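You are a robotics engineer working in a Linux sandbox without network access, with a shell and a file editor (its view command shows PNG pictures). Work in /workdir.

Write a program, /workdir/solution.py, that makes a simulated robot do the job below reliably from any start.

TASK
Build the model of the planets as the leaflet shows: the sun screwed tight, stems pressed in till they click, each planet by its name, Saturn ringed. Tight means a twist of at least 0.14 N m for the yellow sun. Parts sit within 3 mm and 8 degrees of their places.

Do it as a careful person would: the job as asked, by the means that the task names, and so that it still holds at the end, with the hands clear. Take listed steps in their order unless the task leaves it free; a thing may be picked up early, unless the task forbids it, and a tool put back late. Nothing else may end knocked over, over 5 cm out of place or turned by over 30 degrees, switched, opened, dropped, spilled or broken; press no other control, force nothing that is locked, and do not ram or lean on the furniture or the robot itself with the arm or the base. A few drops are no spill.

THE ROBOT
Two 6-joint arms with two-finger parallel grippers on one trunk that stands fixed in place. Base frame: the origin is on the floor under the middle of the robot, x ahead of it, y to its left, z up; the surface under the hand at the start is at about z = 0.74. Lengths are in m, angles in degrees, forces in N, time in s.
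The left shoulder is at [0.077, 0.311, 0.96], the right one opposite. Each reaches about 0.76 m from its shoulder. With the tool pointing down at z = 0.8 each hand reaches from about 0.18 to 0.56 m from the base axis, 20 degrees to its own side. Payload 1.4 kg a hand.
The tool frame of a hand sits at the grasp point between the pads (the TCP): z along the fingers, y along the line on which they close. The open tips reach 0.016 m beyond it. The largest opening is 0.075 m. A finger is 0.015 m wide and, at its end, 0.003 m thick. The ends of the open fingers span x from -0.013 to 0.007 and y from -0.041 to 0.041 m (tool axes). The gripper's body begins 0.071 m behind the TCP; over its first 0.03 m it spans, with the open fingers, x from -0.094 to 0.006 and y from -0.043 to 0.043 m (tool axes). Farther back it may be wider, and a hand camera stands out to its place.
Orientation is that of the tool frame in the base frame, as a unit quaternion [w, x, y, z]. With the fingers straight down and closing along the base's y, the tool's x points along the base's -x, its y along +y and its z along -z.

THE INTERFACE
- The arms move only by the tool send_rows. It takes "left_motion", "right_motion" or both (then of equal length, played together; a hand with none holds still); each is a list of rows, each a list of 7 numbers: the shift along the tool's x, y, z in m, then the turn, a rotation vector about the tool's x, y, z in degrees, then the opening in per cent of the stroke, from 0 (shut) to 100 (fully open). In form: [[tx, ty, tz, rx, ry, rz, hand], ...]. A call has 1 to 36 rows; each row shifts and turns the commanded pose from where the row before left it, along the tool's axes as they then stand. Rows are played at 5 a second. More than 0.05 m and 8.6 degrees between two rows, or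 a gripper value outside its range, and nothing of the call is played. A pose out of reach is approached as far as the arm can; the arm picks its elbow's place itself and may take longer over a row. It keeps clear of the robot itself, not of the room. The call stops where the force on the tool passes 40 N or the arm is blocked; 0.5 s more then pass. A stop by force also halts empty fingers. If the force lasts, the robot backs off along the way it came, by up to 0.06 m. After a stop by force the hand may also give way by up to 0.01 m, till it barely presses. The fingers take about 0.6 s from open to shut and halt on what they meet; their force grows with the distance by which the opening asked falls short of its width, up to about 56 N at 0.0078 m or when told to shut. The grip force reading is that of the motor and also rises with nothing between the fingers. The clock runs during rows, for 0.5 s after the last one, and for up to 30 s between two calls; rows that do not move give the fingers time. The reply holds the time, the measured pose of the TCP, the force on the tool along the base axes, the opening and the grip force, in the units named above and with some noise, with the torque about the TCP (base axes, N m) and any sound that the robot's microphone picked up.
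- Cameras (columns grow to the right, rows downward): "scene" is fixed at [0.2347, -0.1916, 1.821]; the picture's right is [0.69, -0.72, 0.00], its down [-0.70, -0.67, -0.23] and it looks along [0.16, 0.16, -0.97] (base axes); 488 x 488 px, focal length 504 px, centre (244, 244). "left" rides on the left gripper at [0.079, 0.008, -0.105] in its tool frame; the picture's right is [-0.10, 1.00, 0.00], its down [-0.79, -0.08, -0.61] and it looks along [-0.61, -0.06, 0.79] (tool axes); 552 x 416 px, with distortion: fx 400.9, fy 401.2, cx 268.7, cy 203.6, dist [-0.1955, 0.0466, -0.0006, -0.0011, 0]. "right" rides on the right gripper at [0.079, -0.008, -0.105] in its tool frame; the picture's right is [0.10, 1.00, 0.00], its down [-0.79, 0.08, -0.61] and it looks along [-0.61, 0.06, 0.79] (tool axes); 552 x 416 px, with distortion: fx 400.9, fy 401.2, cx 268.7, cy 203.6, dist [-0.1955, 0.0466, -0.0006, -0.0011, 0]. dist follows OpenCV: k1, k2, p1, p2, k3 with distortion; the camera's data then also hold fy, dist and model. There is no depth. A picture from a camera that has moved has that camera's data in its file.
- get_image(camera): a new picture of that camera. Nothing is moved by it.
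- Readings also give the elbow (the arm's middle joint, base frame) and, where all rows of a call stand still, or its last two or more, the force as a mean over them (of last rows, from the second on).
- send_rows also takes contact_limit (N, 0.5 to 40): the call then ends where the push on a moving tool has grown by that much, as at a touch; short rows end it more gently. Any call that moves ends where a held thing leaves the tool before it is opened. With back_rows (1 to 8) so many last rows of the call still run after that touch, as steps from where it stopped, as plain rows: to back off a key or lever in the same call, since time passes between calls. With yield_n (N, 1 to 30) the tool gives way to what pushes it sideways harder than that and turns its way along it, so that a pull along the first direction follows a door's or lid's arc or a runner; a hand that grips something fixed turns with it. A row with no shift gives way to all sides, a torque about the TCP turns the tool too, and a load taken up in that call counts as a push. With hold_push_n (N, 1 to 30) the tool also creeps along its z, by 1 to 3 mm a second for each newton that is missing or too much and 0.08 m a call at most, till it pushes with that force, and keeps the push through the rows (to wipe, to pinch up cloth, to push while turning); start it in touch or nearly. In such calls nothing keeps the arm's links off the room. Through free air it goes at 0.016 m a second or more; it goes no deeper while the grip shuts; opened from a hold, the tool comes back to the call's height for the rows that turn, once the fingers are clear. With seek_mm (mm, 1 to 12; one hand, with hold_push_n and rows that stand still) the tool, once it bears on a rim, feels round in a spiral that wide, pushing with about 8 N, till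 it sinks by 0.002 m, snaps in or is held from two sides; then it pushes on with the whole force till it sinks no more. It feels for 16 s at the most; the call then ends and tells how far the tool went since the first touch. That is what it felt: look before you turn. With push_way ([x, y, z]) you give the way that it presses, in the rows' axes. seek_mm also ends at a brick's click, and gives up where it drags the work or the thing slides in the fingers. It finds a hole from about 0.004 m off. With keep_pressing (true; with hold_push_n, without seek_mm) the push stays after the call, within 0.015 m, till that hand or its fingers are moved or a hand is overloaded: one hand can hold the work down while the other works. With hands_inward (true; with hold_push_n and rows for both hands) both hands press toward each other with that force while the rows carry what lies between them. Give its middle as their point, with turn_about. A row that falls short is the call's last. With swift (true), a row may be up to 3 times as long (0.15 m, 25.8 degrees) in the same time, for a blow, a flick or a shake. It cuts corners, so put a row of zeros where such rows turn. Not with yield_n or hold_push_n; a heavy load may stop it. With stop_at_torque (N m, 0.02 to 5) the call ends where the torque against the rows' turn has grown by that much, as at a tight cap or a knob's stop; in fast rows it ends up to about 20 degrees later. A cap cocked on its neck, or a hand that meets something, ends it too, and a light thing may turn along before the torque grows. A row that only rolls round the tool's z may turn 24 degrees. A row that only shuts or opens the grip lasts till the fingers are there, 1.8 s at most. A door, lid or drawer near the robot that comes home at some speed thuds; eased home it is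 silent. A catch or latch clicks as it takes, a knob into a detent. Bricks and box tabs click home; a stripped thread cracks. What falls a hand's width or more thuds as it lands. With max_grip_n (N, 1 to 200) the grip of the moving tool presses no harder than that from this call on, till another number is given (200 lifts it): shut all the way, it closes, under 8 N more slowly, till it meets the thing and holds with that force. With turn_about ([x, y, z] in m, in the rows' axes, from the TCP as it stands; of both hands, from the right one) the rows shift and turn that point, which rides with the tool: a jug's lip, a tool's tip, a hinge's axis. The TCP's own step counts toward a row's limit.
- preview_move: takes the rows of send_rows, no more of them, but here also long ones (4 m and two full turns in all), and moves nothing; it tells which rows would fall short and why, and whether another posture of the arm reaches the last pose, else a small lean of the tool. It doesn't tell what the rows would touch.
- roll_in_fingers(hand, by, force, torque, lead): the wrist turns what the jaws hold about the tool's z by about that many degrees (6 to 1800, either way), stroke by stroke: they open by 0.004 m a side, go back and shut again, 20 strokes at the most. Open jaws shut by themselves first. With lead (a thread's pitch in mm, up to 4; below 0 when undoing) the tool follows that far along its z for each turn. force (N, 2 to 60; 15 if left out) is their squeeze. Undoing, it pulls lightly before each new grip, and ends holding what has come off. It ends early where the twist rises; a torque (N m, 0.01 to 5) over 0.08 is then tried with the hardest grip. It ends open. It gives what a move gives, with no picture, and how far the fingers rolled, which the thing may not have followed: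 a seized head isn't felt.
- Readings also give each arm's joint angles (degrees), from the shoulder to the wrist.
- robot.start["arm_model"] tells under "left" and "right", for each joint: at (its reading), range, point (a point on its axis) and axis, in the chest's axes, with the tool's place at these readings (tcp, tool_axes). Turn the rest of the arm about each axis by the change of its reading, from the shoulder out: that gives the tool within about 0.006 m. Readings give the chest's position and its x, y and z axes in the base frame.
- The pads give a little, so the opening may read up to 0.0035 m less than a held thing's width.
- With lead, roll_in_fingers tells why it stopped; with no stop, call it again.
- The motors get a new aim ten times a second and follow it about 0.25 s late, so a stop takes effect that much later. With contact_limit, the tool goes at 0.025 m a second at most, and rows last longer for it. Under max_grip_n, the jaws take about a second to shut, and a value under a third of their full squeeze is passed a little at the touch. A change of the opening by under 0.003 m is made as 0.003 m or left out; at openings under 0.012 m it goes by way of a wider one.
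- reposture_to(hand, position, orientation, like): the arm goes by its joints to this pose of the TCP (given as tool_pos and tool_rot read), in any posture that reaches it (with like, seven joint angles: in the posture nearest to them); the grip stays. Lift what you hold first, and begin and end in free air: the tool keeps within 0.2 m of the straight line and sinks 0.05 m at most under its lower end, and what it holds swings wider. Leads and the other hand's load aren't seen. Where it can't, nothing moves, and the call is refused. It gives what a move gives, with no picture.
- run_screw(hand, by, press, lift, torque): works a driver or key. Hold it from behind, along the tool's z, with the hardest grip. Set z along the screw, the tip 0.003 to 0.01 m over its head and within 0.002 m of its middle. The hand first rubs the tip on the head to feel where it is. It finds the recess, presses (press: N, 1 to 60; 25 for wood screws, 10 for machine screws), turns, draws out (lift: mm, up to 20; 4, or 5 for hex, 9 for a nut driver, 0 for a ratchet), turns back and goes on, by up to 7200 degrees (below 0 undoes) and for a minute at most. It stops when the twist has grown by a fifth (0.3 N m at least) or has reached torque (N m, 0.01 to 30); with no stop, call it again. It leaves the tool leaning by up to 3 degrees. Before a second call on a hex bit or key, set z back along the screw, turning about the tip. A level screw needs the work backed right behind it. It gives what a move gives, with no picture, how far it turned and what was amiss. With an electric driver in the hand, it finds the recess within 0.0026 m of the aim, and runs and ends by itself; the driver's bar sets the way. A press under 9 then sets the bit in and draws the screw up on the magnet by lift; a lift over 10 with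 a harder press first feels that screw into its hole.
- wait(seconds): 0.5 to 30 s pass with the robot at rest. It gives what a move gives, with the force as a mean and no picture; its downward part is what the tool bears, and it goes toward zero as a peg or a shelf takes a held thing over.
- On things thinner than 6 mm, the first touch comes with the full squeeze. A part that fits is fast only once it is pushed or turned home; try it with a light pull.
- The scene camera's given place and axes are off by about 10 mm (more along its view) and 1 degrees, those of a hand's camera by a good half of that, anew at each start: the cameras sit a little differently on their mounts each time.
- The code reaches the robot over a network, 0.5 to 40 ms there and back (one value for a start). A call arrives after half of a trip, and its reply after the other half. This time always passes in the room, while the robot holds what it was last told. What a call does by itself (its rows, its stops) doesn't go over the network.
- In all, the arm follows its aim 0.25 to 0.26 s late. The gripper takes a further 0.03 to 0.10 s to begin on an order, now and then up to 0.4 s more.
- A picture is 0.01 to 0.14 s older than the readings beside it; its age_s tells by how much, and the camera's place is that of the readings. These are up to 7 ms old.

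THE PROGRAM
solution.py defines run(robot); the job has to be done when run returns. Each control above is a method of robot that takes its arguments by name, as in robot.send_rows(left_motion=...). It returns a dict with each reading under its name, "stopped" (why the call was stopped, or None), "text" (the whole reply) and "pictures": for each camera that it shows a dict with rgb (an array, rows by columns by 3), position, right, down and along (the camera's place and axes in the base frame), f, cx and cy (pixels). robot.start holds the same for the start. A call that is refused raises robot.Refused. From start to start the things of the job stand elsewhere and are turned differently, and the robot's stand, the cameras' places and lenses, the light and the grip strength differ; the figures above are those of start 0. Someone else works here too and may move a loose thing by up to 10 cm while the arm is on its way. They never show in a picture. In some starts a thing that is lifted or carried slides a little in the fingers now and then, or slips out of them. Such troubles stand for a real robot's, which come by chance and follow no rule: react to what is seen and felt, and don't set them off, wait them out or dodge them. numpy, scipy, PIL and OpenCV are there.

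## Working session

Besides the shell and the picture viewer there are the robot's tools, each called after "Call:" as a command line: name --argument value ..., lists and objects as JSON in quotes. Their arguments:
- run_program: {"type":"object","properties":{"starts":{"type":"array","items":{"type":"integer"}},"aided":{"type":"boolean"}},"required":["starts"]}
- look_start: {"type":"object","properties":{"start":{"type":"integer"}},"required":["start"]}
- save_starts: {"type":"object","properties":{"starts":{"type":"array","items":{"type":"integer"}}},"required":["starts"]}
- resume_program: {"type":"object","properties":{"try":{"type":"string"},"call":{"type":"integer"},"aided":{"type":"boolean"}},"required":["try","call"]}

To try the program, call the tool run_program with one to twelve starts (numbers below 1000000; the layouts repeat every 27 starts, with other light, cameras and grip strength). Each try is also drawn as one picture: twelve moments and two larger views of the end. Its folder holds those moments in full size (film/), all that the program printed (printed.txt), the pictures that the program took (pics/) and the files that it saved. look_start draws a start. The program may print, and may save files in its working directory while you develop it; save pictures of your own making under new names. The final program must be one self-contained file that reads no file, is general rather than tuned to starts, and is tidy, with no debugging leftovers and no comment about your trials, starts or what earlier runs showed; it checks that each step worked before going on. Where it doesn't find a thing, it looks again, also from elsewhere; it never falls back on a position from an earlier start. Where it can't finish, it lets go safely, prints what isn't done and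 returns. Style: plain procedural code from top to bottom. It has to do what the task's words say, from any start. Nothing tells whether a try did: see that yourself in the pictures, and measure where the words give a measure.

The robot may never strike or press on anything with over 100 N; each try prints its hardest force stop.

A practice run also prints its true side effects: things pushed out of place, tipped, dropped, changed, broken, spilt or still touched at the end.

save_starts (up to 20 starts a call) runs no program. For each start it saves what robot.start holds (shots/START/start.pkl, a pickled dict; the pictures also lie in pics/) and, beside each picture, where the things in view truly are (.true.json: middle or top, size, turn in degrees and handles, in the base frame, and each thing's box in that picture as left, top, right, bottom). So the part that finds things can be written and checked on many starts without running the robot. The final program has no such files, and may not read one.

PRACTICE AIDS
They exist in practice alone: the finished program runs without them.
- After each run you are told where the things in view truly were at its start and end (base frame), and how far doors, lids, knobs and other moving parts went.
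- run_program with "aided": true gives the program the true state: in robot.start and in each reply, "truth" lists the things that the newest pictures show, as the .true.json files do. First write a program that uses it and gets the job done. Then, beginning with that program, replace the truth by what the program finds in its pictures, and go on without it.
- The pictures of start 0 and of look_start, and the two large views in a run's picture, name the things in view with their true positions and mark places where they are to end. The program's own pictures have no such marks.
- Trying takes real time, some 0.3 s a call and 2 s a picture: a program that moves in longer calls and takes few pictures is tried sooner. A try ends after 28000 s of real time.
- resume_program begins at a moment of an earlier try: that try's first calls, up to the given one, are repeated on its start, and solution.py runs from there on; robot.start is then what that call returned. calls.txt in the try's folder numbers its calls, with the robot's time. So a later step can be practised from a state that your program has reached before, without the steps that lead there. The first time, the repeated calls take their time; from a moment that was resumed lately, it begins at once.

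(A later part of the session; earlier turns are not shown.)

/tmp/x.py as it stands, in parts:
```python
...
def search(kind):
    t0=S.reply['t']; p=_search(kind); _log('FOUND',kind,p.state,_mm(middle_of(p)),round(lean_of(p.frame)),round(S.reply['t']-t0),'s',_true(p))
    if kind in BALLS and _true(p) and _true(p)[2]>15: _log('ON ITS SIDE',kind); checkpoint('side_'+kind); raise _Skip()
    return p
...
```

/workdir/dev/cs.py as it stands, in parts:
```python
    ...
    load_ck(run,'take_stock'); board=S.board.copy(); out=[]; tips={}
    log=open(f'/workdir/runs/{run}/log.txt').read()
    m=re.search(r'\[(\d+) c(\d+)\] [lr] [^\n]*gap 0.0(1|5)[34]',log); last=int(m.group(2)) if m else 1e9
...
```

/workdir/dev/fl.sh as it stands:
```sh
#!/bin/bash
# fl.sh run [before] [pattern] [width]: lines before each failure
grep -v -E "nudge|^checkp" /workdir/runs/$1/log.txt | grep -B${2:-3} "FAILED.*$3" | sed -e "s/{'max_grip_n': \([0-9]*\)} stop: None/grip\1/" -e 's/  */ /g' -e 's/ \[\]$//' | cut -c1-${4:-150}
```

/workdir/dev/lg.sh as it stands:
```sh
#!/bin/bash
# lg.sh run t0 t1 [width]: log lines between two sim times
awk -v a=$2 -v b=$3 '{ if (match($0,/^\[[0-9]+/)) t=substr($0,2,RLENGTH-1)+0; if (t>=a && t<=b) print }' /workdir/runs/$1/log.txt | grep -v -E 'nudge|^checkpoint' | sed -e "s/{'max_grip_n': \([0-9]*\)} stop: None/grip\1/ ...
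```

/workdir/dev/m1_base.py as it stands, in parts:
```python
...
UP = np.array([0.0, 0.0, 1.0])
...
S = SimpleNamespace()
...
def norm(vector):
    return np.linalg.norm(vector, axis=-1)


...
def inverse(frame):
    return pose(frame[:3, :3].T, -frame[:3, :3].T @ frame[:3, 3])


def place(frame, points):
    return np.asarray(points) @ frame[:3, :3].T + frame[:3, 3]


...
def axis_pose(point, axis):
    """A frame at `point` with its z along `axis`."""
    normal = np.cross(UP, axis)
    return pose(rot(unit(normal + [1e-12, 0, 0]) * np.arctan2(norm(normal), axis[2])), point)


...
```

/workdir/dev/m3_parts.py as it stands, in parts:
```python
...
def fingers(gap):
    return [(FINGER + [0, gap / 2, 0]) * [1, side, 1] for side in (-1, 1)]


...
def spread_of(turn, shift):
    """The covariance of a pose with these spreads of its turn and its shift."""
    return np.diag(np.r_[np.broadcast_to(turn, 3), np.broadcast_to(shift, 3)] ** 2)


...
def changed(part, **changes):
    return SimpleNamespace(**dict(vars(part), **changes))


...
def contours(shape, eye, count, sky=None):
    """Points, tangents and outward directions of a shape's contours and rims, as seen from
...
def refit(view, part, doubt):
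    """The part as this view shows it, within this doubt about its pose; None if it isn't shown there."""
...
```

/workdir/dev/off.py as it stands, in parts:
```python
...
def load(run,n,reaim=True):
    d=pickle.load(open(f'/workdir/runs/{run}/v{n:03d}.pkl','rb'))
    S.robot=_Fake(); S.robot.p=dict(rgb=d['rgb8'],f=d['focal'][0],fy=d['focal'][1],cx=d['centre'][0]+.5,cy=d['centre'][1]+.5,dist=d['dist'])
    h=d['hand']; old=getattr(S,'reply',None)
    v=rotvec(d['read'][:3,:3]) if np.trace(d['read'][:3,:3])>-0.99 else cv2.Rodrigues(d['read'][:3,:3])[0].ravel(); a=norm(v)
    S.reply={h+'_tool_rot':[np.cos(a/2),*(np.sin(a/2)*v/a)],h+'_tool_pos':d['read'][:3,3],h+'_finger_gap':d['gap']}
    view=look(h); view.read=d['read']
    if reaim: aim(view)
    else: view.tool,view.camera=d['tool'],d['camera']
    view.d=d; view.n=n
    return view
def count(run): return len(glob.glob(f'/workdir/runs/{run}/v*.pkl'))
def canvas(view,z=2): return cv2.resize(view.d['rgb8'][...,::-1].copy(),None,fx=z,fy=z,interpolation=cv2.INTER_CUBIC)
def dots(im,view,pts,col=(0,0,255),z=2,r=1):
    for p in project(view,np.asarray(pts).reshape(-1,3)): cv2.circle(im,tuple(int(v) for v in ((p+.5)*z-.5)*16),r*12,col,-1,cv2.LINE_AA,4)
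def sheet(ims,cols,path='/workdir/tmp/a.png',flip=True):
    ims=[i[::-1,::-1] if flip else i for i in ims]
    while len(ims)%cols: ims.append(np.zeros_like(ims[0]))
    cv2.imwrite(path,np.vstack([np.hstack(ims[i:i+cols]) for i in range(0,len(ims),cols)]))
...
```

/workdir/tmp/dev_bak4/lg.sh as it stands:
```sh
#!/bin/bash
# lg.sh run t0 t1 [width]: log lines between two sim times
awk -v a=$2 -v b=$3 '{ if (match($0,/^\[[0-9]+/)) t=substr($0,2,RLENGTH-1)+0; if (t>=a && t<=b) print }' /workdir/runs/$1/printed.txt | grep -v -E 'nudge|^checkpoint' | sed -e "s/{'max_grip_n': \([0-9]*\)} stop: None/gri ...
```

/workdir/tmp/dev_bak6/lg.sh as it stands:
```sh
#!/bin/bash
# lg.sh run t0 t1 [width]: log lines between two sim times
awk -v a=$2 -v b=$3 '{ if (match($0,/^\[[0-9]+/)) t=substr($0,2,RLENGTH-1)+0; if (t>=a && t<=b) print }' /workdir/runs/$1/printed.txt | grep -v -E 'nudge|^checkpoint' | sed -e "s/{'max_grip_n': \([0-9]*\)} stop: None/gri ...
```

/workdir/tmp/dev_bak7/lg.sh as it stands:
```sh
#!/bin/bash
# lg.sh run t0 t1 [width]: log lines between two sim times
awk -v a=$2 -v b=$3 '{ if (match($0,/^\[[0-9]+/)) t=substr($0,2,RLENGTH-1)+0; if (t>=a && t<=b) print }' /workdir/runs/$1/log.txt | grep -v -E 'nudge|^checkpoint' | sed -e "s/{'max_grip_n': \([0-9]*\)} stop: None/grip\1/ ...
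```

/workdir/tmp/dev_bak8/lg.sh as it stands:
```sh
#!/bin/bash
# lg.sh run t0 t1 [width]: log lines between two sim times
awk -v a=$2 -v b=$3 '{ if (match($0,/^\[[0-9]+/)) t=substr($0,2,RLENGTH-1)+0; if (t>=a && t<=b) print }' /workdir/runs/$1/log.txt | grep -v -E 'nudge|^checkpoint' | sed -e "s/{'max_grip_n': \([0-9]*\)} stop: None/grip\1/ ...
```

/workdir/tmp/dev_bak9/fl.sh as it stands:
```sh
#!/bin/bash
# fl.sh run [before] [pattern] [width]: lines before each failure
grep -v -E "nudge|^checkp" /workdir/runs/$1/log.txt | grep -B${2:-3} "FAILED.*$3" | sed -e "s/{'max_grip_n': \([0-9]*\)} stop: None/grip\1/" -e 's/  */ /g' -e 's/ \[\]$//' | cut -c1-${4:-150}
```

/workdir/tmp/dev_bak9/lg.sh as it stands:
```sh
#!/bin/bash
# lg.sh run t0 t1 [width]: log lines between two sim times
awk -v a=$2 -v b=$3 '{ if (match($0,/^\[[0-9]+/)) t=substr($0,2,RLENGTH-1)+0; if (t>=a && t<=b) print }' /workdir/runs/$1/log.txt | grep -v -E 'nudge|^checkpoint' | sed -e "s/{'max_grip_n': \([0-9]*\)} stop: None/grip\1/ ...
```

Call:
run_program --starts '[185,186,187,190,192,195]' --aided true

```text
start 185: the program ran to its end; ended at 1579 s after 1208 calls; force stops 0; side effects: none; picture: runs/054_start185/film.png
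truly, at the start (base frame, m): planet board middle [0.472, 0.03, 0.77], turned -176.0 degrees; grey planet middle [0.496, -0.256, 0.754], turned -94.0 degrees; cream planet middle [0.437, -0.172, 0.757], turned -94.0 degrees; blue planet middle [0.564, -0.26, 0.757], turned -94.0 degrees; red planet middle [0.502, -0.176, 0.755], turned -94.0 degrees; orange planet middle [0.641, -0.185, 0.766], turned -94.0 degrees; planet ring middle [0.633, 0.4, 0.755], turned -89.0 degrees; beige planet middle [0.636, -0.265, 0.762], turned -94.0 degrees; teal planet middle [0.432, -0.252, 0.76], turned -94.0 degrees; purple planet middle [0.569, -0.18, 0.759], turned -94.0 degrees; short silver stem middle [0.27, 0.26, 0.746], turned -130.0 degrees; long gold stem middle [0.436, 0.388, 0.786], turned -89.0 degrees; short silver stem middle [0.481, 0.318, 0.771], turned -89.0 degrees; long gold stem middle [0.481, 0.388, 0.786], turned -89.0 degrees; short silver stem middle [0.526, 0.319, 0.771], turned -89.0 degrees; long gold stem middle [0.526, 0.389, 0.786], turned -89.0 degrees
truly, at the end (base frame, m): planet board middle [0.384, 0.09, 0.77], turned -147.0 degrees; grey planet middle [0.428, 0.167, 0.8], turned -67.0 degrees; cream planet middle [0.455, 0.083, 0.833], turned -48.0 degrees; blue planet middle [0.384, 0.138, 0.803], turned -44.0 degrees; red planet middle [0.409, 0.053, 0.831], turned -95.0 degrees; orange planet middle [0.329, 0.101, 0.812], turned -57.0 degrees; planet ring middle [0.351, 0.015, 0.838], turned 174.0 degrees; beige planet middle [0.351, 0.014, 0.838], turned -48.0 degrees; teal planet middle [0.266, 0.06, 0.806], turned -9.0 degrees; purple planet middle [0.29, -0.026, 0.835], turned -95.0 degrees; long gold stem middle [0.455, 0.083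, 0.79], turned -132.0 degrees; short silver stem middle [0.427, 0.167, 0.775], turned -113.0 degrees; long gold stem middle [0.409, 0.053, 0.79], turned -137.0 degrees; short silver stem middle [0.384, 0.138, 0.775], turned -120.0 degrees; long gold stem middle [0.351, 0.014, 0.79], turned -146.0 degrees; short silver stem middle [0.329, 0.102, 0.775], turned -130.0 degrees
The model is built.

start 186: the program ran to its end; ended at 1442 s after 1326 calls; force stops 0; side effects: none; picture: runs/054_start186/film.png
truly, at the start (base frame, m): planet board middle [0.501, 0.068, 0.77], turned -94.0 degrees; grey planet middle [0.502, -0.256, 0.754], turned -88.0 degrees; cream planet middle [0.434, -0.178, 0.757], turned -88.0 degrees; blue planet middle [0.57, -0.254, 0.757], turned -88.0 degrees; red planet middle [0.499, -0.176, 0.755], turned -88.0 degrees; orange planet middle [0.639, -0.172, 0.766], turned -88.0 degrees; planet ring middle [0.633, 0.426, 0.755], turned -88.0 degrees; beige planet middle [0.642, -0.252, 0.762], turned -88.0 degrees; teal planet middle [0.437, -0.258, 0.76], turned -88.0 degrees; purple planet middle [0.567, -0.174, 0.759], turned -88.0 degrees; short silver stem middle [0.32, 0.294, 0.746], turned 93.0 degrees; long gold stem middle [0.437, 0.409, 0.786], turned -88.0 degrees; short silver stem middle [0.484, 0.341, 0.771], turned -88.0 degrees; long gold stem middle [0.482, 0.411, 0.786], turned -88.0 degrees; short silver stem middle [0.529, 0.343, 0.771], turned -88.0 degrees; long gold stem middle [0.527, 0.413, 0.786], turned -88.0 degrees
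truly, at the end (base frame, m): planet board middle [0.344, 0.071, 0.77], turned -50.0 degrees; grey planet middle [0.263, 0.104, 0.8], turned -32.0 degrees; cream planet middle [0.343, 0.141, 0.833], turned -40.0 degrees; blue planet middle [0.297, 0.064, 0.803], turned -76.0 degrees; red planet middle [0.378, 0.099, 0.831], turned -50.0 degrees; orange planet middle [0.34, 0.015, 0.812], turned -52.0 degrees; planet ring middle [0.424, 0.046, 0.838], turned -165.0 degrees; beige planet middle [0.423, 0.046, 0.838], turned -49.0 degrees; teal planet middle [0.387, -0.043, 0.806], turned -58.0 degrees; purple planet middle [0.47, -0.009, 0.835], turned -97.0 degrees; short silver stem middle [0.388, -0.043, 0.775], turned 123.0 degrees; long gold stem middle [0.343, 0.142, 0.79], turned -131.0 degrees; short silver stem middle [0.263, 0.104, 0.775], turned -138.0 degrees; short silver stem middle [0.297, 0.065, 0.775], turned -157.0 degrees; long gold stem middle [0.424, 0.046, 0.79], turned -136.0 degrees; short silver stem middle [0.339, 0.014, 0.775], turned -143.0 degrees
Setback: the sun part slipped out of the fingers
Not done: sun

start 187: the program ran to its end; ended at 1553 s after 1241 calls; force stops 0; side effects: none; picture: runs/054_start187/film.png
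truly, at the start (base frame, m): planet board middle [0.49, 0.123, 0.77], turned -176.0 degrees; grey planet middle [0.501, -0.252, 0.754], turned -89.0 degrees; cream planet middle [0.436, -0.173, 0.757], turned -89.0 degrees; blue planet middle [0.569, -0.251, 0.757], turned -89.0 degrees; red planet middle [0.501, -0.172, 0.755], turned -89.0 degrees; orange planet middle [0.641, -0.17, 0.766], turned -89.0 degrees; planet ring middle [0.632, 0.41, 0.755], turned -90.0 degrees; beige planet middle [0.641, -0.25, 0.762], turned -89.0 degrees; teal planet middle [0.436, -0.253, 0.76], turned -89.0 degrees; purple planet middle [0.569, -0.171, 0.759], turned -89.0 degrees; short silver stem middle [0.316, 0.293, 0.746], turned 170.0 degrees; long gold stem middle [0.435, 0.4, 0.786], turned -90.0 degrees; short silver stem middle [0.48, 0.33, 0.771], turned -90.0 degrees; long gold stem middle [0.48, 0.4, 0.786], turned -90.0 degrees; short silver stem middle [0.525, 0.33, 0.771], turned -90.0 degrees; long gold stem middle [0.525, 0.4, 0.786], turned -90.0 degrees
truly, at the end (base frame, m): planet board middle [0.379, 0.127, 0.77], turned -161.0 degrees; grey planet middle [0.439, 0.19, 0.8], turned -53.0 degrees; cream planet middle [0.445, 0.102, 0.833], turned -53.0 degrees; blue planet middle [0.391, 0.174, 0.803], turned -69.0 degrees; red planet middle [0.393, 0.084, 0.831], turned -47.0 degrees; orange planet middle [0.328, 0.152, 0.812], turned 18.0 degrees; planet ring middle [0.326, 0.063, 0.838], turned -174.0 degrees; beige planet middle [0.327, 0.062, 0.838], turned -9.0 degrees; teal planet middle [0.257, 0.128, 0.806], turned -31.0 degrees; purple planet middle [0.259, 0.039, 0.835], turned -93.0 degrees; long gold stem middle [0.445, 0.102, 0.79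], turned -132.0 degrees; short silver stem middle [0.44, 0.19, 0.775], turned -111.0 degrees; long gold stem middle [0.393, 0.085, 0.79], turned -136.0 degrees; short silver stem middle [0.39, 0.174, 0.775], turned -115.0 degrees; long gold stem middle [0.327, 0.062, 0.79], turned -144.0 degrees; short silver stem middle [0.328, 0.152, 0.775], turned -123.0 degrees
The model is built.

start 190: the program ran to its end; ended at 3302 s after 2215 calls; force stops 0; side effects: none; picture: runs/054_start190/film.png
truly, at the start (base frame, m): planet board middle [0.465, -0.035, 0.77], turned 137.0 degrees; grey planet middle [0.505, -0.35, 0.754], turned -90.0 degrees; cream planet middle [0.44, -0.27, 0.757], turned -90.0 degrees; blue planet middle [0.573, -0.35, 0.757], turned -90.0 degrees; red planet middle [0.505, -0.27, 0.755], turned -90.0 degrees; orange planet middle [0.645, -0.27, 0.766], turned -90.0 degrees; planet ring middle [0.634, 0.289, 0.755], turned -89.0 degrees; beige planet middle [0.645, -0.35, 0.762], turned -90.0 degrees; teal planet middle [0.44, -0.35, 0.76], turned -90.0 degrees; purple planet middle [0.573, -0.27, 0.759], turned -90.0 degrees; short silver stem middle [0.347, 0.221, 0.746], turned -128.0 degrees; long gold stem middle [0.437, 0.275, 0.786], turned -89.0 degrees; short silver stem middle [0.484, 0.206, 0.771], turned -89.0 degrees; long gold stem middle [0.482, 0.276, 0.786], turned -89.0 degrees; short silver stem middle [0.529, 0.207, 0.771], turned -89.0 degrees; long gold stem middle [0.527, 0.277, 0.786], turned -89.0 degrees
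truly, at the end (base frame, m): planet board middle [0.335, -0.006, 0.77], turned 101.0 degrees; grey planet middle [0.505, -0.35, 0.754], turned -90.0 degrees; cream planet middle [0.301, -0.069, 0.833], turned -50.0 degrees; blue planet middle [0.573, -0.35, 0.757], turned -90.0 degrees; red planet middle [0.307, -0.046, 0.771], turned 84.0 degrees; orange planet middle [0.645, -0.27, 0.766], turned -90.0 degrees; planet ring middle [0.573, 0.264, 0.754], turned -91.0 degrees; beige planet middle [0.278, 0.054, 0.838], turned -17.0 degrees; teal planet middle [0.44, -0.35, 0.76], turned -90.0 degrees; purple planet middle [0.461, -0.329, 0.76], turned -69.0 degrees; short silver stem middle [0.367, 0.04, 0.775], turned 84.0 degrees; long gold stem middle [0.301, -0.069, 0.79], turned -140.0 degrees; short silver stem middle [0.353, 0.114, 0.775], turned 75.0 degrees; long gold stem middle [0.291, -0.015, 0.79], turned -138.0 degrees; short silver stem middle [0.379, -0.025, 0.775], turned -125.0 degrees; long gold stem middle [0.278, 0.054, 0.79], turned -133.0 degrees
Setback: the left arm did not get through: injected
Setback: the left arm did not get through: injected
Setback: the loose stem cannot be taken where it lies
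Setback: the short part was missed
Setback: the Venus part slipped out of the fingers
Setback: the Venus part was not found
Setback: the Venus part was not found
Setback: the Venus part was not found
Setback: the Venus part was not found
Setback: the Venus part was not found
Setback: the Venus part was not found
Setback: the Venus part was not found
Setback: the Mars part slipped out of the fingers
Setback: the right arm did not get through: injected
Setback: the left arm did not get through: injected
Setback: the ring part was not found
ABORT

start 192: the program ran to its end; ended at 3300 s after 2062 calls; force stops 0; side effects: none; picture: runs/054_start192/film.png
truly, at the start (base frame, m): planet board middle [0.515, 0.083, 0.77], turned -84.0 degrees; grey planet middle [0.513, -0.276, 0.754], turned -89.0 degrees; cream planet middle [0.447, -0.197, 0.757], turned -89.0 degrees; blue planet middle [0.581, -0.274, 0.757], turned -89.0 degrees; red planet middle [0.512, -0.196, 0.755], turned -89.0 degrees; orange planet middle [0.652, -0.193, 0.766], turned -89.0 degrees; planet ring middle [0.632, 0.41, 0.755], turned -90.0 degrees; beige planet middle [0.653, -0.273, 0.762], turned -89.0 degrees; teal planet middle [0.448, -0.277, 0.76], turned -89.0 degrees; purple planet middle [0.58, -0.194, 0.759], turned -89.0 degrees; short silver stem middle [0.391, 0.317, 0.749], turned 156.0 degrees; long gold stem middle [0.435, 0.4, 0.786], turned -90.0 degrees; short silver stem middle [0.48, 0.33, 0.771], turned -90.0 degrees; long gold stem middle [0.48, 0.4, 0.786], turned -90.0 degrees; short silver stem middle [0.525, 0.33, 0.771], turned -90.0 degrees; long gold stem middle [0.525, 0.4, 0.786], turned -90.0 degrees
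truly, at the end (base frame, m): planet board middle [0.361, 0.09, 0.77], turned -49.0 degrees; grey planet middle [0.513, -0.276, 0.754], turned -89.0 degrees; cream planet middle [0.153, -0.164, 0.752], turned -134.0 degrees; blue planet middle [0.581, -0.274, 0.757], turned -89.0 degrees; red planet middle [0.511, -0.196, 0.755], turned -89.0 degrees; orange planet middle [0.651, -0.193, 0.766], turned -89.0 degrees; planet ring middle [0.609, 0.419, 0.755], turned -89.0 degrees; beige planet middle [0.653, -0.273, 0.762], turned -89.0 degrees; teal planet middle [0.448, -0.277, 0.76], turned -89.0 degrees; purple planet middle [0.579, -0.194, 0.759], turned -89.0 degrees; long gold stem middle [0.359, 0.161, 0.79], turned -129.0 degrees; short silver stem middle [0.357, 0.034, 0.775], turned -68.0 degrees; long gold stem middle [0.395, 0.12, 0.79], turned -130.0 degrees; long gold stem middle [0.441, 0.067, 0.79], turned -133.0 degrees; long gold stem middle [0.654, 0.315, 0.757], turned -73.0 degrees; yellow sun middle [0.176, 0.199, 0.767], turned -5.0 degrees
Setback: the left arm did not get through: injected
Setback: the sun part is not where it was
Setback: no hand can bring the sun part to its place
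Setback: no hand can bring the sun part to its place
Setback: no hand can bring the sun part to its place
Setback: no hand can bring the sun part to its place
Setback: no hand can bring the sun part to its place
Setback: no hand can bring the sun part to its place
Setback: the left arm did not get through: injected
Setback: the long part is not where it was
Setback: the long part is not where it was
Setback: the long part is not where it was
Setback: the loose stem is not where it was
Setback: the loose stem is not where it was
Setback: the loose stem is not where it was
Setback: the loose stem is not where it was
Setback: the left arm did not get through: injected
Setback: the loose stem cannot be taken where it lies
Setback: the right arm did not get through: injected
Setback: the Venus part was not found
Setback: the Venus part was not found
Setback: the Venus part was not found
Setback: the Venus part was not found
Setback: the Venus part was not found
Setback: the Venus part was not found
ABORT

start 195: the program ran to its end; ended at 3302 s after 2101 calls; force stops 0; side effects: none; picture: runs/054_start195/film.png
truly, at the start (base frame, m): planet board middle [0.516, 0.033, 0.77], turned -64.0 degrees; grey planet middle [0.518, -0.331, 0.754], turned -93.0 degrees; cream planet middle [0.457, -0.248, 0.757], turned -93.0 degrees; blue planet middle [0.586, -0.334, 0.757], turned -93.0 degrees; red planet middle [0.522, -0.251, 0.755], turned -93.0 degrees; orange planet middle [0.662, -0.257, 0.766], turned -93.0 degrees; planet ring middle [0.632, 0.36, 0.755], turned -90.0 degrees; beige planet middle [0.658, -0.337, 0.762], turned -93.0 degrees; teal planet middle [0.453, -0.328, 0.76], turned -93.0 degrees; purple planet middle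 [0.59, -0.254, 0.759], turned -93.0 degrees; short silver stem middle [0.435, 0.28, 0.771], turned -90.0 degrees; long gold stem middle [0.435, 0.35, 0.786], turned -90.0 degrees; short silver stem middle [0.48, 0.28, 0.771], turned -90.0 degrees; long gold stem middle [0.48, 0.35, 0.786], turned -90.0 degrees; short silver stem middle [0.525, 0.28, 0.771], turned -90.0 degrees; long gold stem middle [0.525, 0.35, 0.786], turned -90.0 degrees
truly, at the end (base frame, m): planet board middle [0.367, 0.06, 0.77], turned -44.0 degrees; grey planet middle [0.518, -0.331, 0.754], turned -93.0 degrees; cream planet middle [0.228, -0.12, 0.752], turned -171.0 degrees; blue planet middle [0.586, -0.334, 0.757], turned -93.0 degrees; red planet middle [0.399, 0.093, 0.831], turned -46.0 degrees; planet ring middle [0.63, 0.36, 0.755], turned -90.0 degrees; beige planet middle [0.658, -0.337, 0.762], turned -93.0 degrees; teal planet middle [0.453, -0.328, 0.76], turned -93.0 degrees; purple planet middle [0.589, -0.254, 0.759], turned -93.0 degrees; long gold stem middle [0.359, 0.131, 0.79], turned -126.0 degrees; short silver stem middle [0.283, 0.086, 0.775], turned -151.0 degrees; long gold stem middle [0.399, 0.093, 0.79], turned -119.0 degrees; short silver stem middle [0.321, 0.05, 0.775], turned -142.0 degrees; long gold stem middle [0.5, -0.006, 0.79], turned -113.0 degrees; short silver stem middle [0.368, 0.004, 0.775], turned -131.0 degrees; long gold stem middle [0.449, 0.044, 0.79], turned -131.0 degrees
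Setback: the left arm did not get through: injected
Setback: the sun part was not found
Setback: the sun part was not found
Setback: the sun part was not found
Setback: the sun part was not found
Setback: the sun part was not found
Setback: the sun part was not found
Setback: the sun part was not found
Setback: the left arm did not get through: injected
Setback: the left arm did not get through: injected
Setback: the loose stem cannot be taken where it lies
Setback: the loose stem cannot be taken where it lies
Setback: the loose stem cannot be taken where it lies
Setback: the loose stem cannot be taken where it lies
Setback: the loose stem cannot be taken where it lies
Setback: the short part was not found
Setback: the loose stem cannot be taken where it lies
Setback: the loose stem cannot be taken where it lies
Setback: the right arm did not get through: injected
Setback: the Mars part slipped out of the fingers
Setback: the Mars part was not found
ABORT
```

```bash
cd /workdir; for s in 186 190 192 195; do echo == $s; grep -E "DROPPED|FOUND|SIDE|left the tool" runs/054_start$s/log.txt | sed 's/  */ /g' | cut -c1-150 | awk '{k=$3 $4 $5 substr($6,1,3); if (k!=p) print; p=k}'; done; dev/fl.sh 054_start186 12 slipped 200
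```

```text
== 186
[167 c81] FOUND ring loose [649.3 418.6 757.9] 0 37 s ('planet ring', [0.633, 0.426, 0.755], 0)
[443 c424] l {} stop: stopped in row 7 (left hand): the held thing left the tool; the commanded pose is now the measured one F [-2.1, 0.5, -0.8] gap 0
[453 c434] FOUND sun loose [209.8 209.5 767.5] 0 3 s ('short silver stem', [0.32, 0.294, 0.746], 90)
[453 c434] ON ITS SIDE sun
[848 c794] FOUND short loose [300.3 387.6 746.8] 89 6 s ('short silver stem', [0.29, 0.392, 0.746], 90)
== 190
[699 c439] DROPPED long [246.9 43.4 957.2]
[731 c458] FOUND long loose [277.2 6.5 767.6] 88 25 s ('long gold stem', [0.282, 0.006, 0.767], 90)
[768 c485] FOUND long loose [300.8 391.1 747.4] 89 6 s ('long gold stem', [0.314, 0.39, 0.746], 90)
[1071 c764] DROPPED short [375.2 -20. 871.5]
[1103 c780] FOUND short loose [390.7 -31.3 762.5] 96 25 s ('short silver stem', [0.392, -0.036, 0.767], 90)
[1272 c868] FOUND short loose [468.3 19.4 746. ] 89 26 s ('short silver stem', [0.472, 0.019, 0.746], 90)
[1375 c943] FOUND short loose [298.9 321. 746.5] 90 6 s ('short silver stem', [0.311, 0.319, 0.746], 90)
[1676 c1179] DROPPED Venus [291.8 -67.7 868.3]
[2860 c1925] DROPPED Mars [285.2 -18.7 857. ]
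[2870 c1937] FOUND Mars loose [301.2 -44.2 771.5] 0 2 s ('red planet', [0.307, -0.046, 0.771], 148)
[2870 c1937] ON ITS SIDE Mars
[2932 c1990] DROPPED Neptune [ 552.9 -267. 926.8]
[2952 c2004] FOUND Neptune loose [ 461. -327.4 759.6] 0 13 s ('purple planet', [0.461, -0.329, 0.76], 70)
[2952 c2004] ON ITS SIDE Neptune
[2980 c2021] DROPPED ring [511.3 203.7 948.7]
== 192
[169 c82] FOUND ring loose [645.5 397.4 754.9] 0 37 s ('planet ring', [0.632, 0.41, 0.755], 0)
[178 c85] FOUND Jupiter loose [ 644.9 -206. 766.8] 0 9 s ('orange planet', [0.652, -0.193, 0.766], 0)
[290 c175] DROPPED sun [268.9 185.9 869.5]
[300 c184] FOUND sun loose [184.1 181.4 781.7] 0 3 s ('planet board', [0.361, 0.09, 0.77], 0)
[426 c244] FOUND ring loose [644.3 396.8 758.2] 1 36 s ('planet ring', [0.632, 0.41, 0.755], 0)
[436 c247] FOUND Jupiter loose [ 648.8 -206.8 766.6] 0 10 s ('orange planet', [0.652, -0.193, 0.766], 0)
[453 c256] FOUND sun loose [178.7 199.9 767.8] 0 11 s ('planet board', [0.361, 0.09, 0.77], 0)
[571 c313] FOUND ring loose [645.4 399. 756.6] 0 33 s ('planet ring', [0.632, 0.41, 0.755], 0)
[579 c316] FOUND Jupiter loose [ 647.9 -207.1 767.7] 0 8 s ('orange planet', [0.652, -0.193, 0.766], 0)
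[598 c326] FOUND sun loose [178.8 199.8 768.2] 0 11 s ('planet board', [0.361, 0.09, 0.77], 0)
[717 c383] FOUND ring loose [643.1 398.5 758.4] 1 33 s ('planet ring', [0.632, 0.41, 0.755], 0)
[725 c386] FOUND Jupiter loose [ 647.6 -206.9 768.1] 0 8 s ('orange planet', [0.652, -0.193, 0.766], 0)
[752 c401] FOUND sun loose [176.8 199.1 767.6] 0 20 s ('planet board', [0.361, 0.09, 0.77], 0)
[926 c568] DROPPED long [540.3 301.4 955.2]
[938 c579] FOUND long loose [569.8 335.4 758.5] 87 6 s ('short silver stem', [0.525, 0.33, 0.771], 0)
[1085 c649] FOUND Jupiter loose [ 647.8 -206.9 768. ] 0 37 s ('orange planet', [0.652, -0.193, 0.766], 0)
[1142 c685] FOUND long loose [341.5 424.2 743.5] 95 6 s ('short silver stem', [0.362, 0.298, 0.746], 90)
[1354 c812] FOUND Jupiter loose [ 650.5 -205.4 767.1] 0 38 s ('orange planet', [0.652, -0.193, 0.766], 0)
[1379 c827] FOUND long loose [686.9 301.2 746.9] 93 4 s ('planet ring', [0.618, 0.421, 0.755], 0)
[1510 c890] FOUND Jupiter loose [ 647.8 -207.1 767.7] 0 38 s ('orange planet', [0.652, -0.193, 0.766], 0)
[1533 c904] FOUND long loose [690.8 301. 743.8] 93 4 s ('planet ring', [0.618, 0.421, 0.755], 0)
[1571 c935] DROPPED short [379.6 217.5 926.4]
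[1580 c944] FOUND short loose [397.2 243.7 748.1] 92 2 s ('short silver stem', [0.394, 0.251, 0.746], 90)
[1681 c1014] FOUND short loose [447.9 128.5 752.7] 92 14 s ('long gold stem', [0.395, 0.12, 0.79], 0)
[1863 c1135] FOUND short loose [312.8 418.6 745.9] 90 6 s ('short silver stem', [0.303, 0.424, 0.746], 90)
[2153 c1357] DROPPED Venus [388. -70.7 929.4]
[2433 c1528] FOUND Jupiter loose [ 647.2 -206.9 768.2] 0 7 s ('orange planet', [0.651, -0.193, 0.766], 0)
== 195
[166 c86] FOUND ring loose [634.3 354.2 755.8] 1 31 s ('planet ring', [0.632, 0.36, 0.755], 0)
[248 c151] DROPPED sun [212.8 193.8 926.4]
[514 c314] FOUND ring loose [632.1 353.5 758. ] 1 6 s ('planet ring', [0.632, 0.36, 0.755], 0)
[1520 c973] DROPPED long [441.2 42.6 930.6]
[1542 c988] FOUND long loose [449.2 36.7 768.3] 89 15 s ('long gold stem', [0.453, 0.039, 0.767], 90)
[1585 c1020] FOUND long loose [313. 417. 745.7] 85 6 s ('long gold stem', [0.316, 0.417, 0.746], 90)
[1777 c1188] DROPPED short [277.2 90.3 897.9]
[1798 c1203] FOUND short loose [156. 15.3 747.4] 91 15 s ('short silver stem', [0.165, 0.013, 0.746], 90)
[3010 c1913] DROPPED Venus [360.3 -17.8 930.6]
[3040 c1936] FOUND Venus loose [ 215.5 -121.2 751.3] 0 23 s ('cream planet', [0.228, -0.12, 0.752], 180)
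[3040 c1936] ON ITS SIDE Venus
[3072 c1965] DROPPED Mars [390.1 86.7 857.4]
[427 c400] v120 post/placed ok q0.57 s0.81 at[269. 167.8 759.5] d[ 0.3 0.3 -0. ] lean0.1 intool[45.8 -0.9 67.1]
[429 c404] v121 sun/held q0.17!/0.16! s0.77 d[ 0. 0. -0.] lean3.4 intool[-3.7 -0. 4.1] gap0.0502
[429 c404] v121 post/placed ok q0.42 s0.85 at[268.9 168. 759.4] d[0.4 0.4 0. ] lean0.2 intool[41.9 -0.8 68.7]
[432 c408] v122 sun/held q0.19!/0.26! s0.73 d[-0. -0. -0.] lean4.2 intool[-3.7 -0. 4.1] gap0.0502
[432 c408] v122 post/placed ok q0.49 s0.83 at[269.3 167.3 758.7] d[0.2 0.4 0.8] lean0.3 intool[43.5 -1.2 68.4]
[434 c412] v123 sun/held q0.22!/0.22! s0.77 d[ 0. -0. -0.] lean6.0 intool[-3.7 -0. 4.1] gap0.05
[434 c412] v123 post/placed ok q0.57 s0.77 at[268.9 168. 758.6] d[0.2 0.5 0.7] lean0.4 intool[47.6 -1.1 65.2]
[436 c416] v124 sun/held q0.11!/0.21! s0.81 d[ 0. -0. -0.] lean7.1 intool[-3.7 -0. 4.1] gap0.05
[436 c416] v124 post/placed ok q0.50 s0.80 at[269. 168.8 758.8] d[ 0.2 0.5 -0. ] lean0.1 intool[46.8 -1.2 65.1]
[438 c420] v125 sun/held q0.11!/0.14! s0.75 d[ 0. -0. -0.] lean9.1 intool[-3.7 -0. 4.1] gap0.05
[438 c420] v125 post/placed ok q0.56 s0.73 at[269. 169.2 758.5] d[0.1 0.4 0.2] lean0.4 intool[49.9 -1.2 62.8]
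[443 c424] l {} stop: stopped in row 7 (left hand): the held thing left the tool; the commanded pose is now the measured one F [-2.1, 0.5, -0.8] gap 0.0 tool [260.3 174.4 825.4] tilt30.7 cmd-read [0. 
[443 c425] FAILED the sun part slipped out of the fingers check_hold<watch<watch<sight<hover
```

```bash
cd /workdir; dev/lg.sh 054_start186 215 440 175 | grep -E "sun/|TOOK|travel|sunk|grip" | sed 's/  */ /g' | cut -c1-150 | head -60
```

```text
[220 c125] l grip200 F [-0.2, 0.3, -1.0] gap 0.0397 tool [344.5 200.5 784.6] tilt13.0 cmd-read [2.4 0.1 2.7]
[228 c129] travel l [345.8 202. 830.3] head-19 tilt15 room50
[233 c136] l grip200 F [-1.7, -0.3, -0.3] gap 0.0137 tool [347.2 202.2 789.3] tilt14.7 cmd-read [ 0.2 1.6 -1.3]
[240 c141] l grip200 F [-1.7, 1.2, -0.5] gap 0.0395 tool [260.5 167.6 788.8] tilt13.8 cmd-read [ 0.3 -0.6 -0.3]
[249 c145] travel l [647.9 328.5 822.9] head3 tilt30 room24
[249 c146] v52 sun/loose ok q0.92 s1.00 at[650.7 331.3 777.3] d[-0.9 2.7 -7.1] lean0.0 intool[21.9 4.2 42.6]
[252 c150] v53 sun/loose ok q0.91 s0.94 at[652.7 332.3 775.9] d[-1.1 0.9 2.3] lean0.0 intool[ 3.1 0.6 22.9]
[257 c156] l grip200 F [-5.3, -0.5, -0.3] gap 0.0585 tool [645.3 331.6 775.9] tilt29.4 cmd-read [ 0.3 0.1 -3. ]
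[259 c158] l grip200 F [4.0, -0.1, 0.4] gap 0.0521 tool [647.4 332.1 777.5] tilt30.0 cmd-read [ 0. 0.1 -2.5]
[262 c160] TOOK sun left tilt30 room33
[262 c161] v54 sun/held q0.14!/0.17! s0.83 d[0. 0. 0.] lean0.5 intool[-3.7 0. 4.1] gap0.0513
[267 c163] travel l [207.6 206.1 925. ] head-32 tilt0 room21
[267 c164] v55 sun/held q0.22!/0.22! s0.85 d[0. 0. 0.] lean30.5 intool[-3.7 0. 4.1] gap0.0513
[270 c165] travel l [263.1 170.8 870.3] head-32 tilt30 room26
[270 c166] v56 sun/held q0.16!/0.33! s0.88 d[ 0. -0. -0.] lean0.3 intool[-3.7 -0. 4.1] gap0.0513
[272 c168] v57 sun/held q0.32!/0.27! s0.77 d[-0. 0. -0.] lean0.3 intool[-3.7 -0. 4.1] gap0.0511
[273 c170] v58 sun/held q0.24!/0.27! s0.77 d[-0. 0. 0.] lean1.9 intool[-3.7 0. 4.1] gap0.0509
[276 c174] v59 sun/held q0.22!/0.24! s0.77 d[-0. -0. 0.] lean3.3 intool[-3.7 -0. 4.1] gap0.0509
[278 c178] v60 sun/held q0.16!/0.16! s0.77 d[ 0. -0. 0.] lean5.1 intool[-3.7 -0. 4.1] gap0.0509
[280 c182] v61 sun/held q0.11!/0.32! s0.77 d[-0. 0. 0.] lean6.7 intool[-3.7 -0. 4.1] gap0.0509
[283 c186] v62 sun/held q0.16!/0.16! s0.79 d[0. 0. 0.] lean8.4 intool[-3.7 -0. 4.1] gap0.0509
[285 c190] v63 sun/held q0.14!/0.17! s0.83 d[-0. -0. -0.] lean9.4 intool[-3.7 -0. 4.1] gap0.0509
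[287 c194] v64 sun/held q0.11!/0.16! s0.79 d[-0. 0. -0.] lean9.4 intool[-3.7 -0. 4.1] gap0.0509
[290 c198] v65 sun/held q0.11!/0.20! s0.83 d[ 0. -0. -0.] lean9.4 intool[-3.7 -0. 4.1] gap0.0509
[295 c203] v66 sun/held q0.32!/0.32! s0.79 d[ 0. -0. -0.] lean0.7 intool[-3.7 -0. 4.1] gap0.0509
[296 c205] v67 sun/held q0.24!/0.30! s0.77 d[-0. -0. 0.] lean0.2 intool[-3.7 -0. 4.1] gap0.0509
[298 c207] v68 sun/held q0.24!/0.27! s0.77 d[ 0. -0. -0.] lean1.6 intool[-3.7 -0. 4.1] gap0.0507
[300 c211] v69 sun/held q0.22!/0.23! s0.81 d[ 0. -0. -0.] lean2.9 intool[-3.7 -0. 4.1] gap0.0507
[303 c215] v70 sun/held q0.22!/0.32! s0.79 d[0. 0. 0.] lean4.3 intool[-3.7 -0. 4.1] gap0.0507
[305 c219] v71 sun/held q0.16!/0.18! s0.81 d[0. 0. 0.] lean6.5 intool[-3.7 -0. 4.1] gap0.0507
[308 c223] v72 sun/held q0.11!/0.18! s0.81 d[-0. -0. 0.] lean8.7 intool[-3.7 -0. 4.1] gap0.0507
[310 c227] v73 sun/held q0.14!/0.22! s0.77 d[ 0. -0. -0.] lean9.0 intool[-3.7 -0. 4.1] gap0.0507
[312 c231] v74 sun/held q0.11!/0.21! s0.81 d[ 0. -0. -0.] lean9.0 intool[-3.7 -0. 4.1] gap0.0507
[314 c235] v75 sun/held q0.14!/0.28! s0.75 d[ 0. -0. -0.] lean9.0 intool[-3.7 -0. 4.1] gap0.0507
[320 c240] v76 sun/held q0.18!/0.24! s0.77 d[ 0. -0. -0.] lean0.9 intool[-3.7 -0. 4.1] gap0.0507
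[321 c242] v77 sun/held q0.11!/0.28! s0.81 d[-0. -0. -0.] lean0.6 intool[-3.7 -0. 4.1] gap0.0507
[323 c244] v78 sun/held q0.19!/0.24! s0.77 d[-0. 0. 0.] lean1.7 intool[-3.7 -0. 4.1] gap0.0505
[325 c248] v79 sun/held q0.28!/0.31! s0.81 d[0. 0. 0.] lean3.4 intool[-3.7 -0. 4.1] gap0.0505
[328 c252] v80 sun/held q0.16!/0.21! s0.81 d[-0. -0. -0.] lean5.0 intool[-3.7 -0. 4.1] gap0.0505
[330 c256] v81 sun/held q0.14!/0.23! s0.81 d[0. 0. 0.] lean7.1 intool[-3.7 -0. 4.1] gap0.0505
[332 c260] v82 sun/held q0.22!/0.22! s0.77 d[0. 0. 0.] lean9.5 intool[-3.7 -0. 4.1] gap0.0505
[335 c264] v83 sun/held q0.19!/0.19! s0.77 d[0. 0. 0.] lean10.1 intool[-3.7 -0. 4.1] gap0.0505
[337 c268] v84 sun/held q0.14!/0.24! s0.77 d[0. 0. 0.] lean10.1 intool[-3.7 -0. 4.1] gap0.0505
[339 c272] v85 sun/held q0.16!/0.21! s0.79 d[0. 0. 0.] lean10.1 intool[-3.7 -0. 4.1] gap0.0505
[345 c277] v86 sun/held q0.30!/0.41! s0.77 d[ 0. 0. -0.] lean0.8 intool[-3.7 -0. 4.1] gap0.0505
[346 c279] v87 sun/held q0.27!/0.27! s0.77 d[0. 0. 0.] lean0.2 intool[-3.7 -0. 4.1] gap0.0505
[348 c281] v88 sun/held q0.30!/0.43! s0.77 d[ 0. -0. -0.] lean1.3 intool[-3.7 -0. 4.1] gap0.0505
[350 c285] v89 sun/held q0.32!/0.22! s0.77 d[ 0. -0. -0.] lean2.5 intool[-3.7 -0. 4.1] gap0.0505
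[352 c289] v90 sun/held q0.24!/0.35! s0.77 d[0. 0. 0.] lean3.7 intool[-3.7 -0. 4.1] gap0.0505
[355 c293] v91 sun/held q0.14!/0.22! s0.77 d[-0. 0. -0.] lean5.9 intool[-3.7 -0. 4.1] gap0.0505
[357 c297] v92 sun/held q0.14!/0.27! s0.77 d[ 0. -0. -0.] lean7.9 intool[-3.7 -0. 4.1] gap0.0503
[360 c301] v93 sun/held q0.16!/0.19! s0.77 d[0. 0. 0.] lean8.9 intool[-3.7 -0. 4.1] gap0.0503
[362 c305] v94 sun/held q0.19!/0.22! s0.77 d[0. 0. 0.] lean8.9 intool[-3.7 -0. 4.1] gap0.0503
[364 c309] v95 sun/held q0.14!/0.20! s0.73 d[0. 0. 0.] lean8.9 intool[-3.7 -0. 4.1] gap0.0503
[370 c314] v96 sun/held q0.25!/0.30! s0.83 d[ 0. -0. 0.] lean0.5 intool[-3.7 -0. 4.1] gap0.0503
[371 c316] v97 sun/held q0.14!/0.27! s0.77 d[-0. 0. -0.] lean0.6 intool[-3.7 -0. 4.1] gap0.0503
[373 c318] v98 sun/held q0.35!/0.33! s0.81 d[ 0. -0. -0.] lean0.1 intool[-3.7 -0. 4.1] gap0.0503
[375 c322] v99 sun/held q0.21!/0.23! s0.81 d[-0. -0. 0.] lean1.7 intool[-3.7 -0. 4.1] gap0.0503
[377 c326] v100 sun/held q0.16!/0.24! s0.77 d[ 0. -0. 0.] lean3.7 intool[-3.7 -0. 4.1] gap0.0503
[380 c330] v101 sun/held q0.14!/0.16! s0.77 d[ 0. -0. -0.] lean5.8 intool[-3.7 -0. 4.1] gap0.0503
```

```bash
cd /workdir; cat dev/ov.py | head -30; python3 dev/ov.py 3 1 054_start186:53 54 56 58 61 66
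```

```text
# ov.py cols zoom run:n ... : views with the believed parts drawn in (as pickled with the view)
exec(open('/workdir/dev/off.py').read())
cols,z=int(sys.argv[1]),float(sys.argv[2]); ims=[]
for a in sys.argv[3:]:
    if ':' in a: run,a=a.split(':')
    d=pickle.load(open(f'/workdir/runs/{run}/v{int(a):03d}.pkl','rb')); vars(S).update(d['extra']); S.board=d['board']
    v=load(run,int(a),False); im=canvas(v,z)
    for p in getattr(S,'parts',[]):
        if p.state=='held': continue
        eye=place(inverse(p.frame),v.camera[:3,3])
        if place(inverse(v.camera),p.frame[:3,3])[2]>0.03: dots(im,v,place(p.frame,contours(p.shape,eye,16)[0]),z=z)
    pts=place(S.board,board_lines(np.zeros(3))[0][::3]); dots(im,v,pts[place(inverse(v.camera),pts)[:,2]>0.05],(0,255,0),z=z)
    im=im[::-1,::-1].copy(); cv2.putText(im,f"{run[4:]} {a} {d['hand'][0]} {d['who'][:30]}",(3,14),0,0.45,(0,0,255),1); ims.append(im)
sheet(ims,cols,flip=False)
```

View /workdir/tmp/a.png

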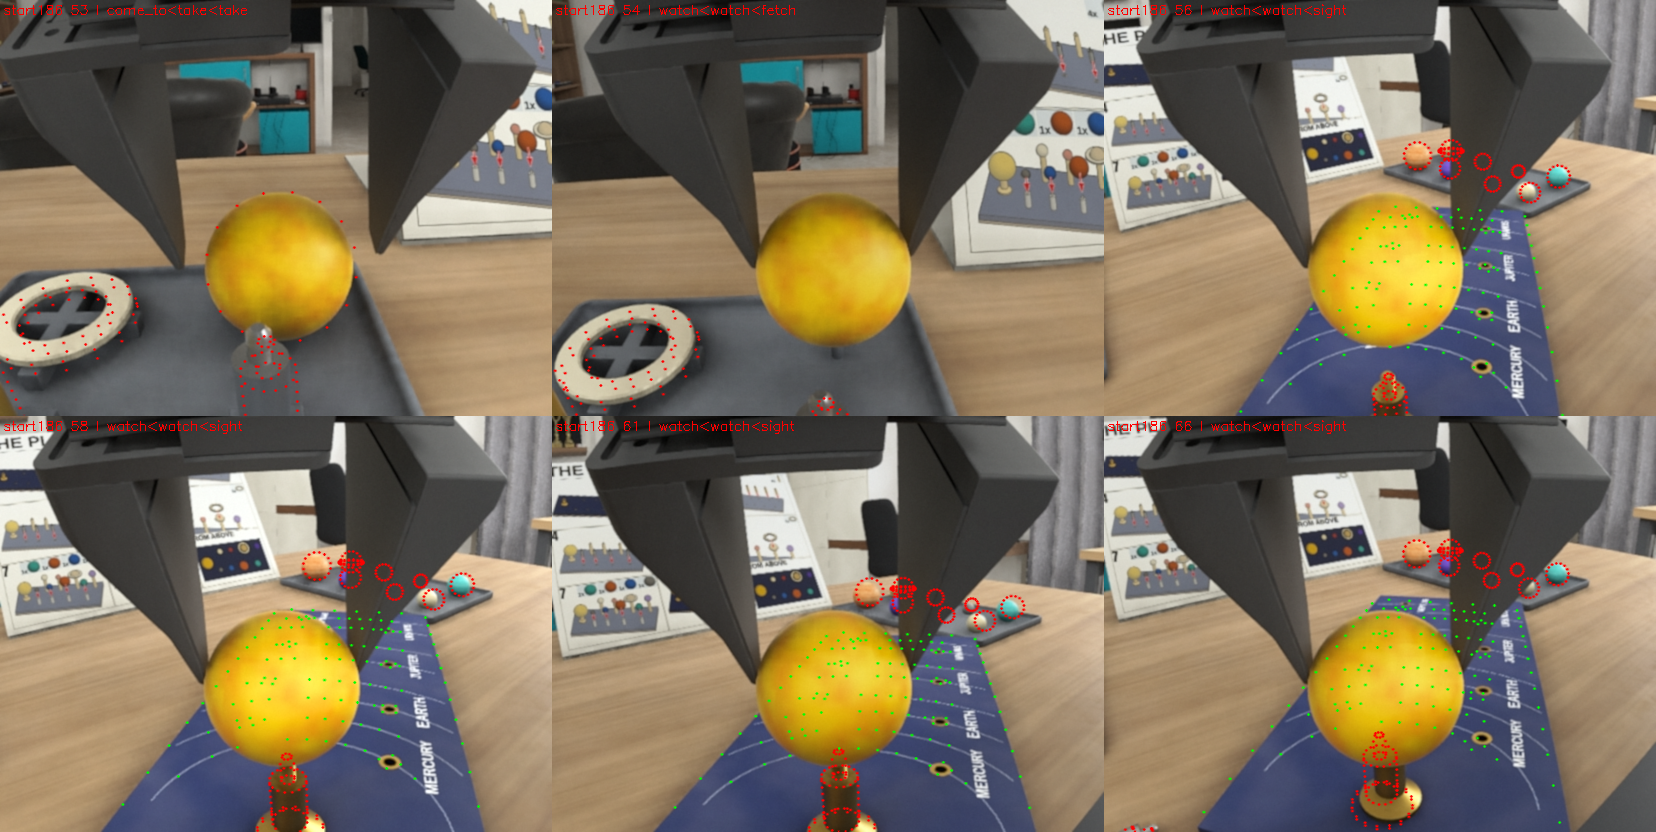

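```bash
cd /workdir; cat > /tmp/t3.py <<'E'
exec(open('/workdir/dev/off.py').read())
import re
run='054_start186'
for n in (54,55,56,66,100):
    d=pickle.load(open(f'/workdir/runs/{run}/v{n:03d}.pkl','rb')); vars(S).update(d['extra']); S.board=d['board']
    v=load(run,n,False); p=S.held['left']
    q=changed(p,frame=axis_pose(place(v.tool,[-0.003,0,0.015]),UP)); p.frame=q.frame
    f=refit(v,q,spread_of(0.01,0.004)); print(n,f and (f.quality,place(inverse(v.tool),f.frame[:3,3])*1e3))
for f in sorted(glob.glob('/workdir/runs/0[45]*/log.txt')):
    bad=0; last=None
    for l in open(f):
        m=re.match(r'\[(\d+) c\d+\] v(\d+) (\w+)/held q(\S+) s\S+ d\[(.*?)\] lean(\S+) intool\[(.*?)\] gap(\S+)',l)
        if m:
            d=np.array(m[5].split(),float)
            if norm(d)>4.5 and m[3]!='short': print(f.split('/')[-2],m[1],m[2],m[3],m[4],d,m[7],m[8])
            if m[4].count('!')==2 and m[3]!='short':
                bad+=1
                if bad==3: print(f.split('/')[-2],'LOST',m[1],m[2],m[3],m[4],m[8])
            else: bad=0
E
python3 /tmp/t3.py | grep -v 052_start175 | head -50; grep -h -B1 -A1 "TOOK sun" runs/05[24]*/log.txt | grep -o "gap *0\.[0-9]*" | tr '\n' ' '
```

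```text
54 None
55 None
56 None
66 None
100 None
043_start118 817 132 long 0.41/0.76 [-3.   0.2 -3.8]  7.  0.1 52.1 0.0105
043_start118 835 137 long 0.32!/0.84 [-3.4  0.5 -5.1]  1.7 0.3 50.6 0.0105
043_start118 LOST 948 169 long 0.08!/0.25! 0.0109
043_start118 978 179 long 0.33!/0.83 [-3.2  0.4 -4.6] -15.4  0.7 47.3 0.0109
043_start118 1065 208 long 0.49/0.64 [ 1.7 -0.  -4.3] -22.1  2.1 40.7 0.0109
043_start118 LOST 1083 212 long 0.24!/0.29! 0.0109
043_start120 807 113 long 0.40/0.75 [-1.9  1.1  6.7]  8.4 1.3 62.3 0.0106
043_start120 LOST 836 123 long 0.10!/0.19! 0.0106
049_start171 822 128 long 0.65/0.80 [ 3.   0.3 -7. ] 12.4 -0.2 51.4 0.0105
052_start183 1258 211 Saturn 0.24!/0.84 [-3.6  0.2 -3.8] -4.7 0.2 4.8 0.0398
054_start186 LOST 270 56 sun 0.16!/0.33! 0.0513
054_start187 1353 261 Mercury 0.76/0.75 [ 1.3 -0.1 -4.8] -1.1 -0.1 9.5 0.0174
gap 0.0518 gap0.0518 gap 0.0517 gap0.0517 gap 0.0523 gap0.0523 gap 0.0522 gap0.0522 gap 0.0524 gap0.0524 gap 0.0515 gap0.0515 gap 0.0523 gap0.0523 gap 0.0521 gap0.0513 gap 0.0524 gap0.0524 gap 0.0514 gap0.0514 gap 0.0522 gap0.0522 gap 0.0522 gap0.0522 
```

```bash
cd /workdir; cat > /tmp/t3.py <<'E'
exec(open('/workdir/dev/off.py').read())
ims=[]
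for run,n in (('054_start186',54),('054_start186',56),('054_start185',None)):
    if n is None:
        import re
        n=int(re.search(r'v(\d+) sun/held',open(f'/workdir/runs/{run}/log.txt').read())[1])
    d=pickle.load(open(f'/workdir/runs/{run}/v{n:03d}.pkl','rb')); vars(S).update(d['extra']); S.board=d['board']
    v=load(run,n,False); p=S.held['left']; S.parts=[q for q in S.parts if q is not p]
    im=canvas(v,1)
    for x,z in ((-3.7,4),(-3,15),(3,10),(6,5)):
        q=changed(p,frame=axis_pose(place(v.tool,[x/1e3,0,z/1e3]),UP))
        if z==4: dots(im,v,place(q.frame,contours(q.shape,place(inverse(q.frame),v.camera[:3,3]),48)[0]),z=1)
        f=refit(v,q,spread_of(0.01,0.004)); print(n,x,z,q.quality,f and (f.quality,place(inverse(v.tool),f.frame[:3,3])*1e3))
    dots(im,v,place(v.tool,np.vstack(fingers(v.gap))[::3]),(0,255,0),z=1); ims.append(im)
sheet(ims,3)
E
python3 /tmp/t3.py
```

```text
54 -3.7 4 0.21621621621621623 None
54 -3 15 0.20512820512820512 None
54 3 10 0.2708333333333333 None
54 6 5 0.2608695652173913 None
56 -3.7 4 0.20930232558139536 None
56 -3 15 0.2564102564102564 None
56 3 10 0.27906976744186046 None
56 6 5 0.2826086956521739 None
51 -3.7 4 0.8974358974358975 (np.float64(0.8974358974358975), array([-3.3218, -0.1339,  3.5304]))
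51 -3 15 0.875 (np.float64(0.875), array([-3.35  , -0.1402,  3.5887]))
51 3 10 0.8717948717948718 (np.float64(0.8717948717948718), array([-3.2966, -0.1072,  3.5158]))
51 6 5 0.8717948717948718 (np.float64(0.8717948717948718), array([-3.2689, -0.1037,  3.4669]))
```

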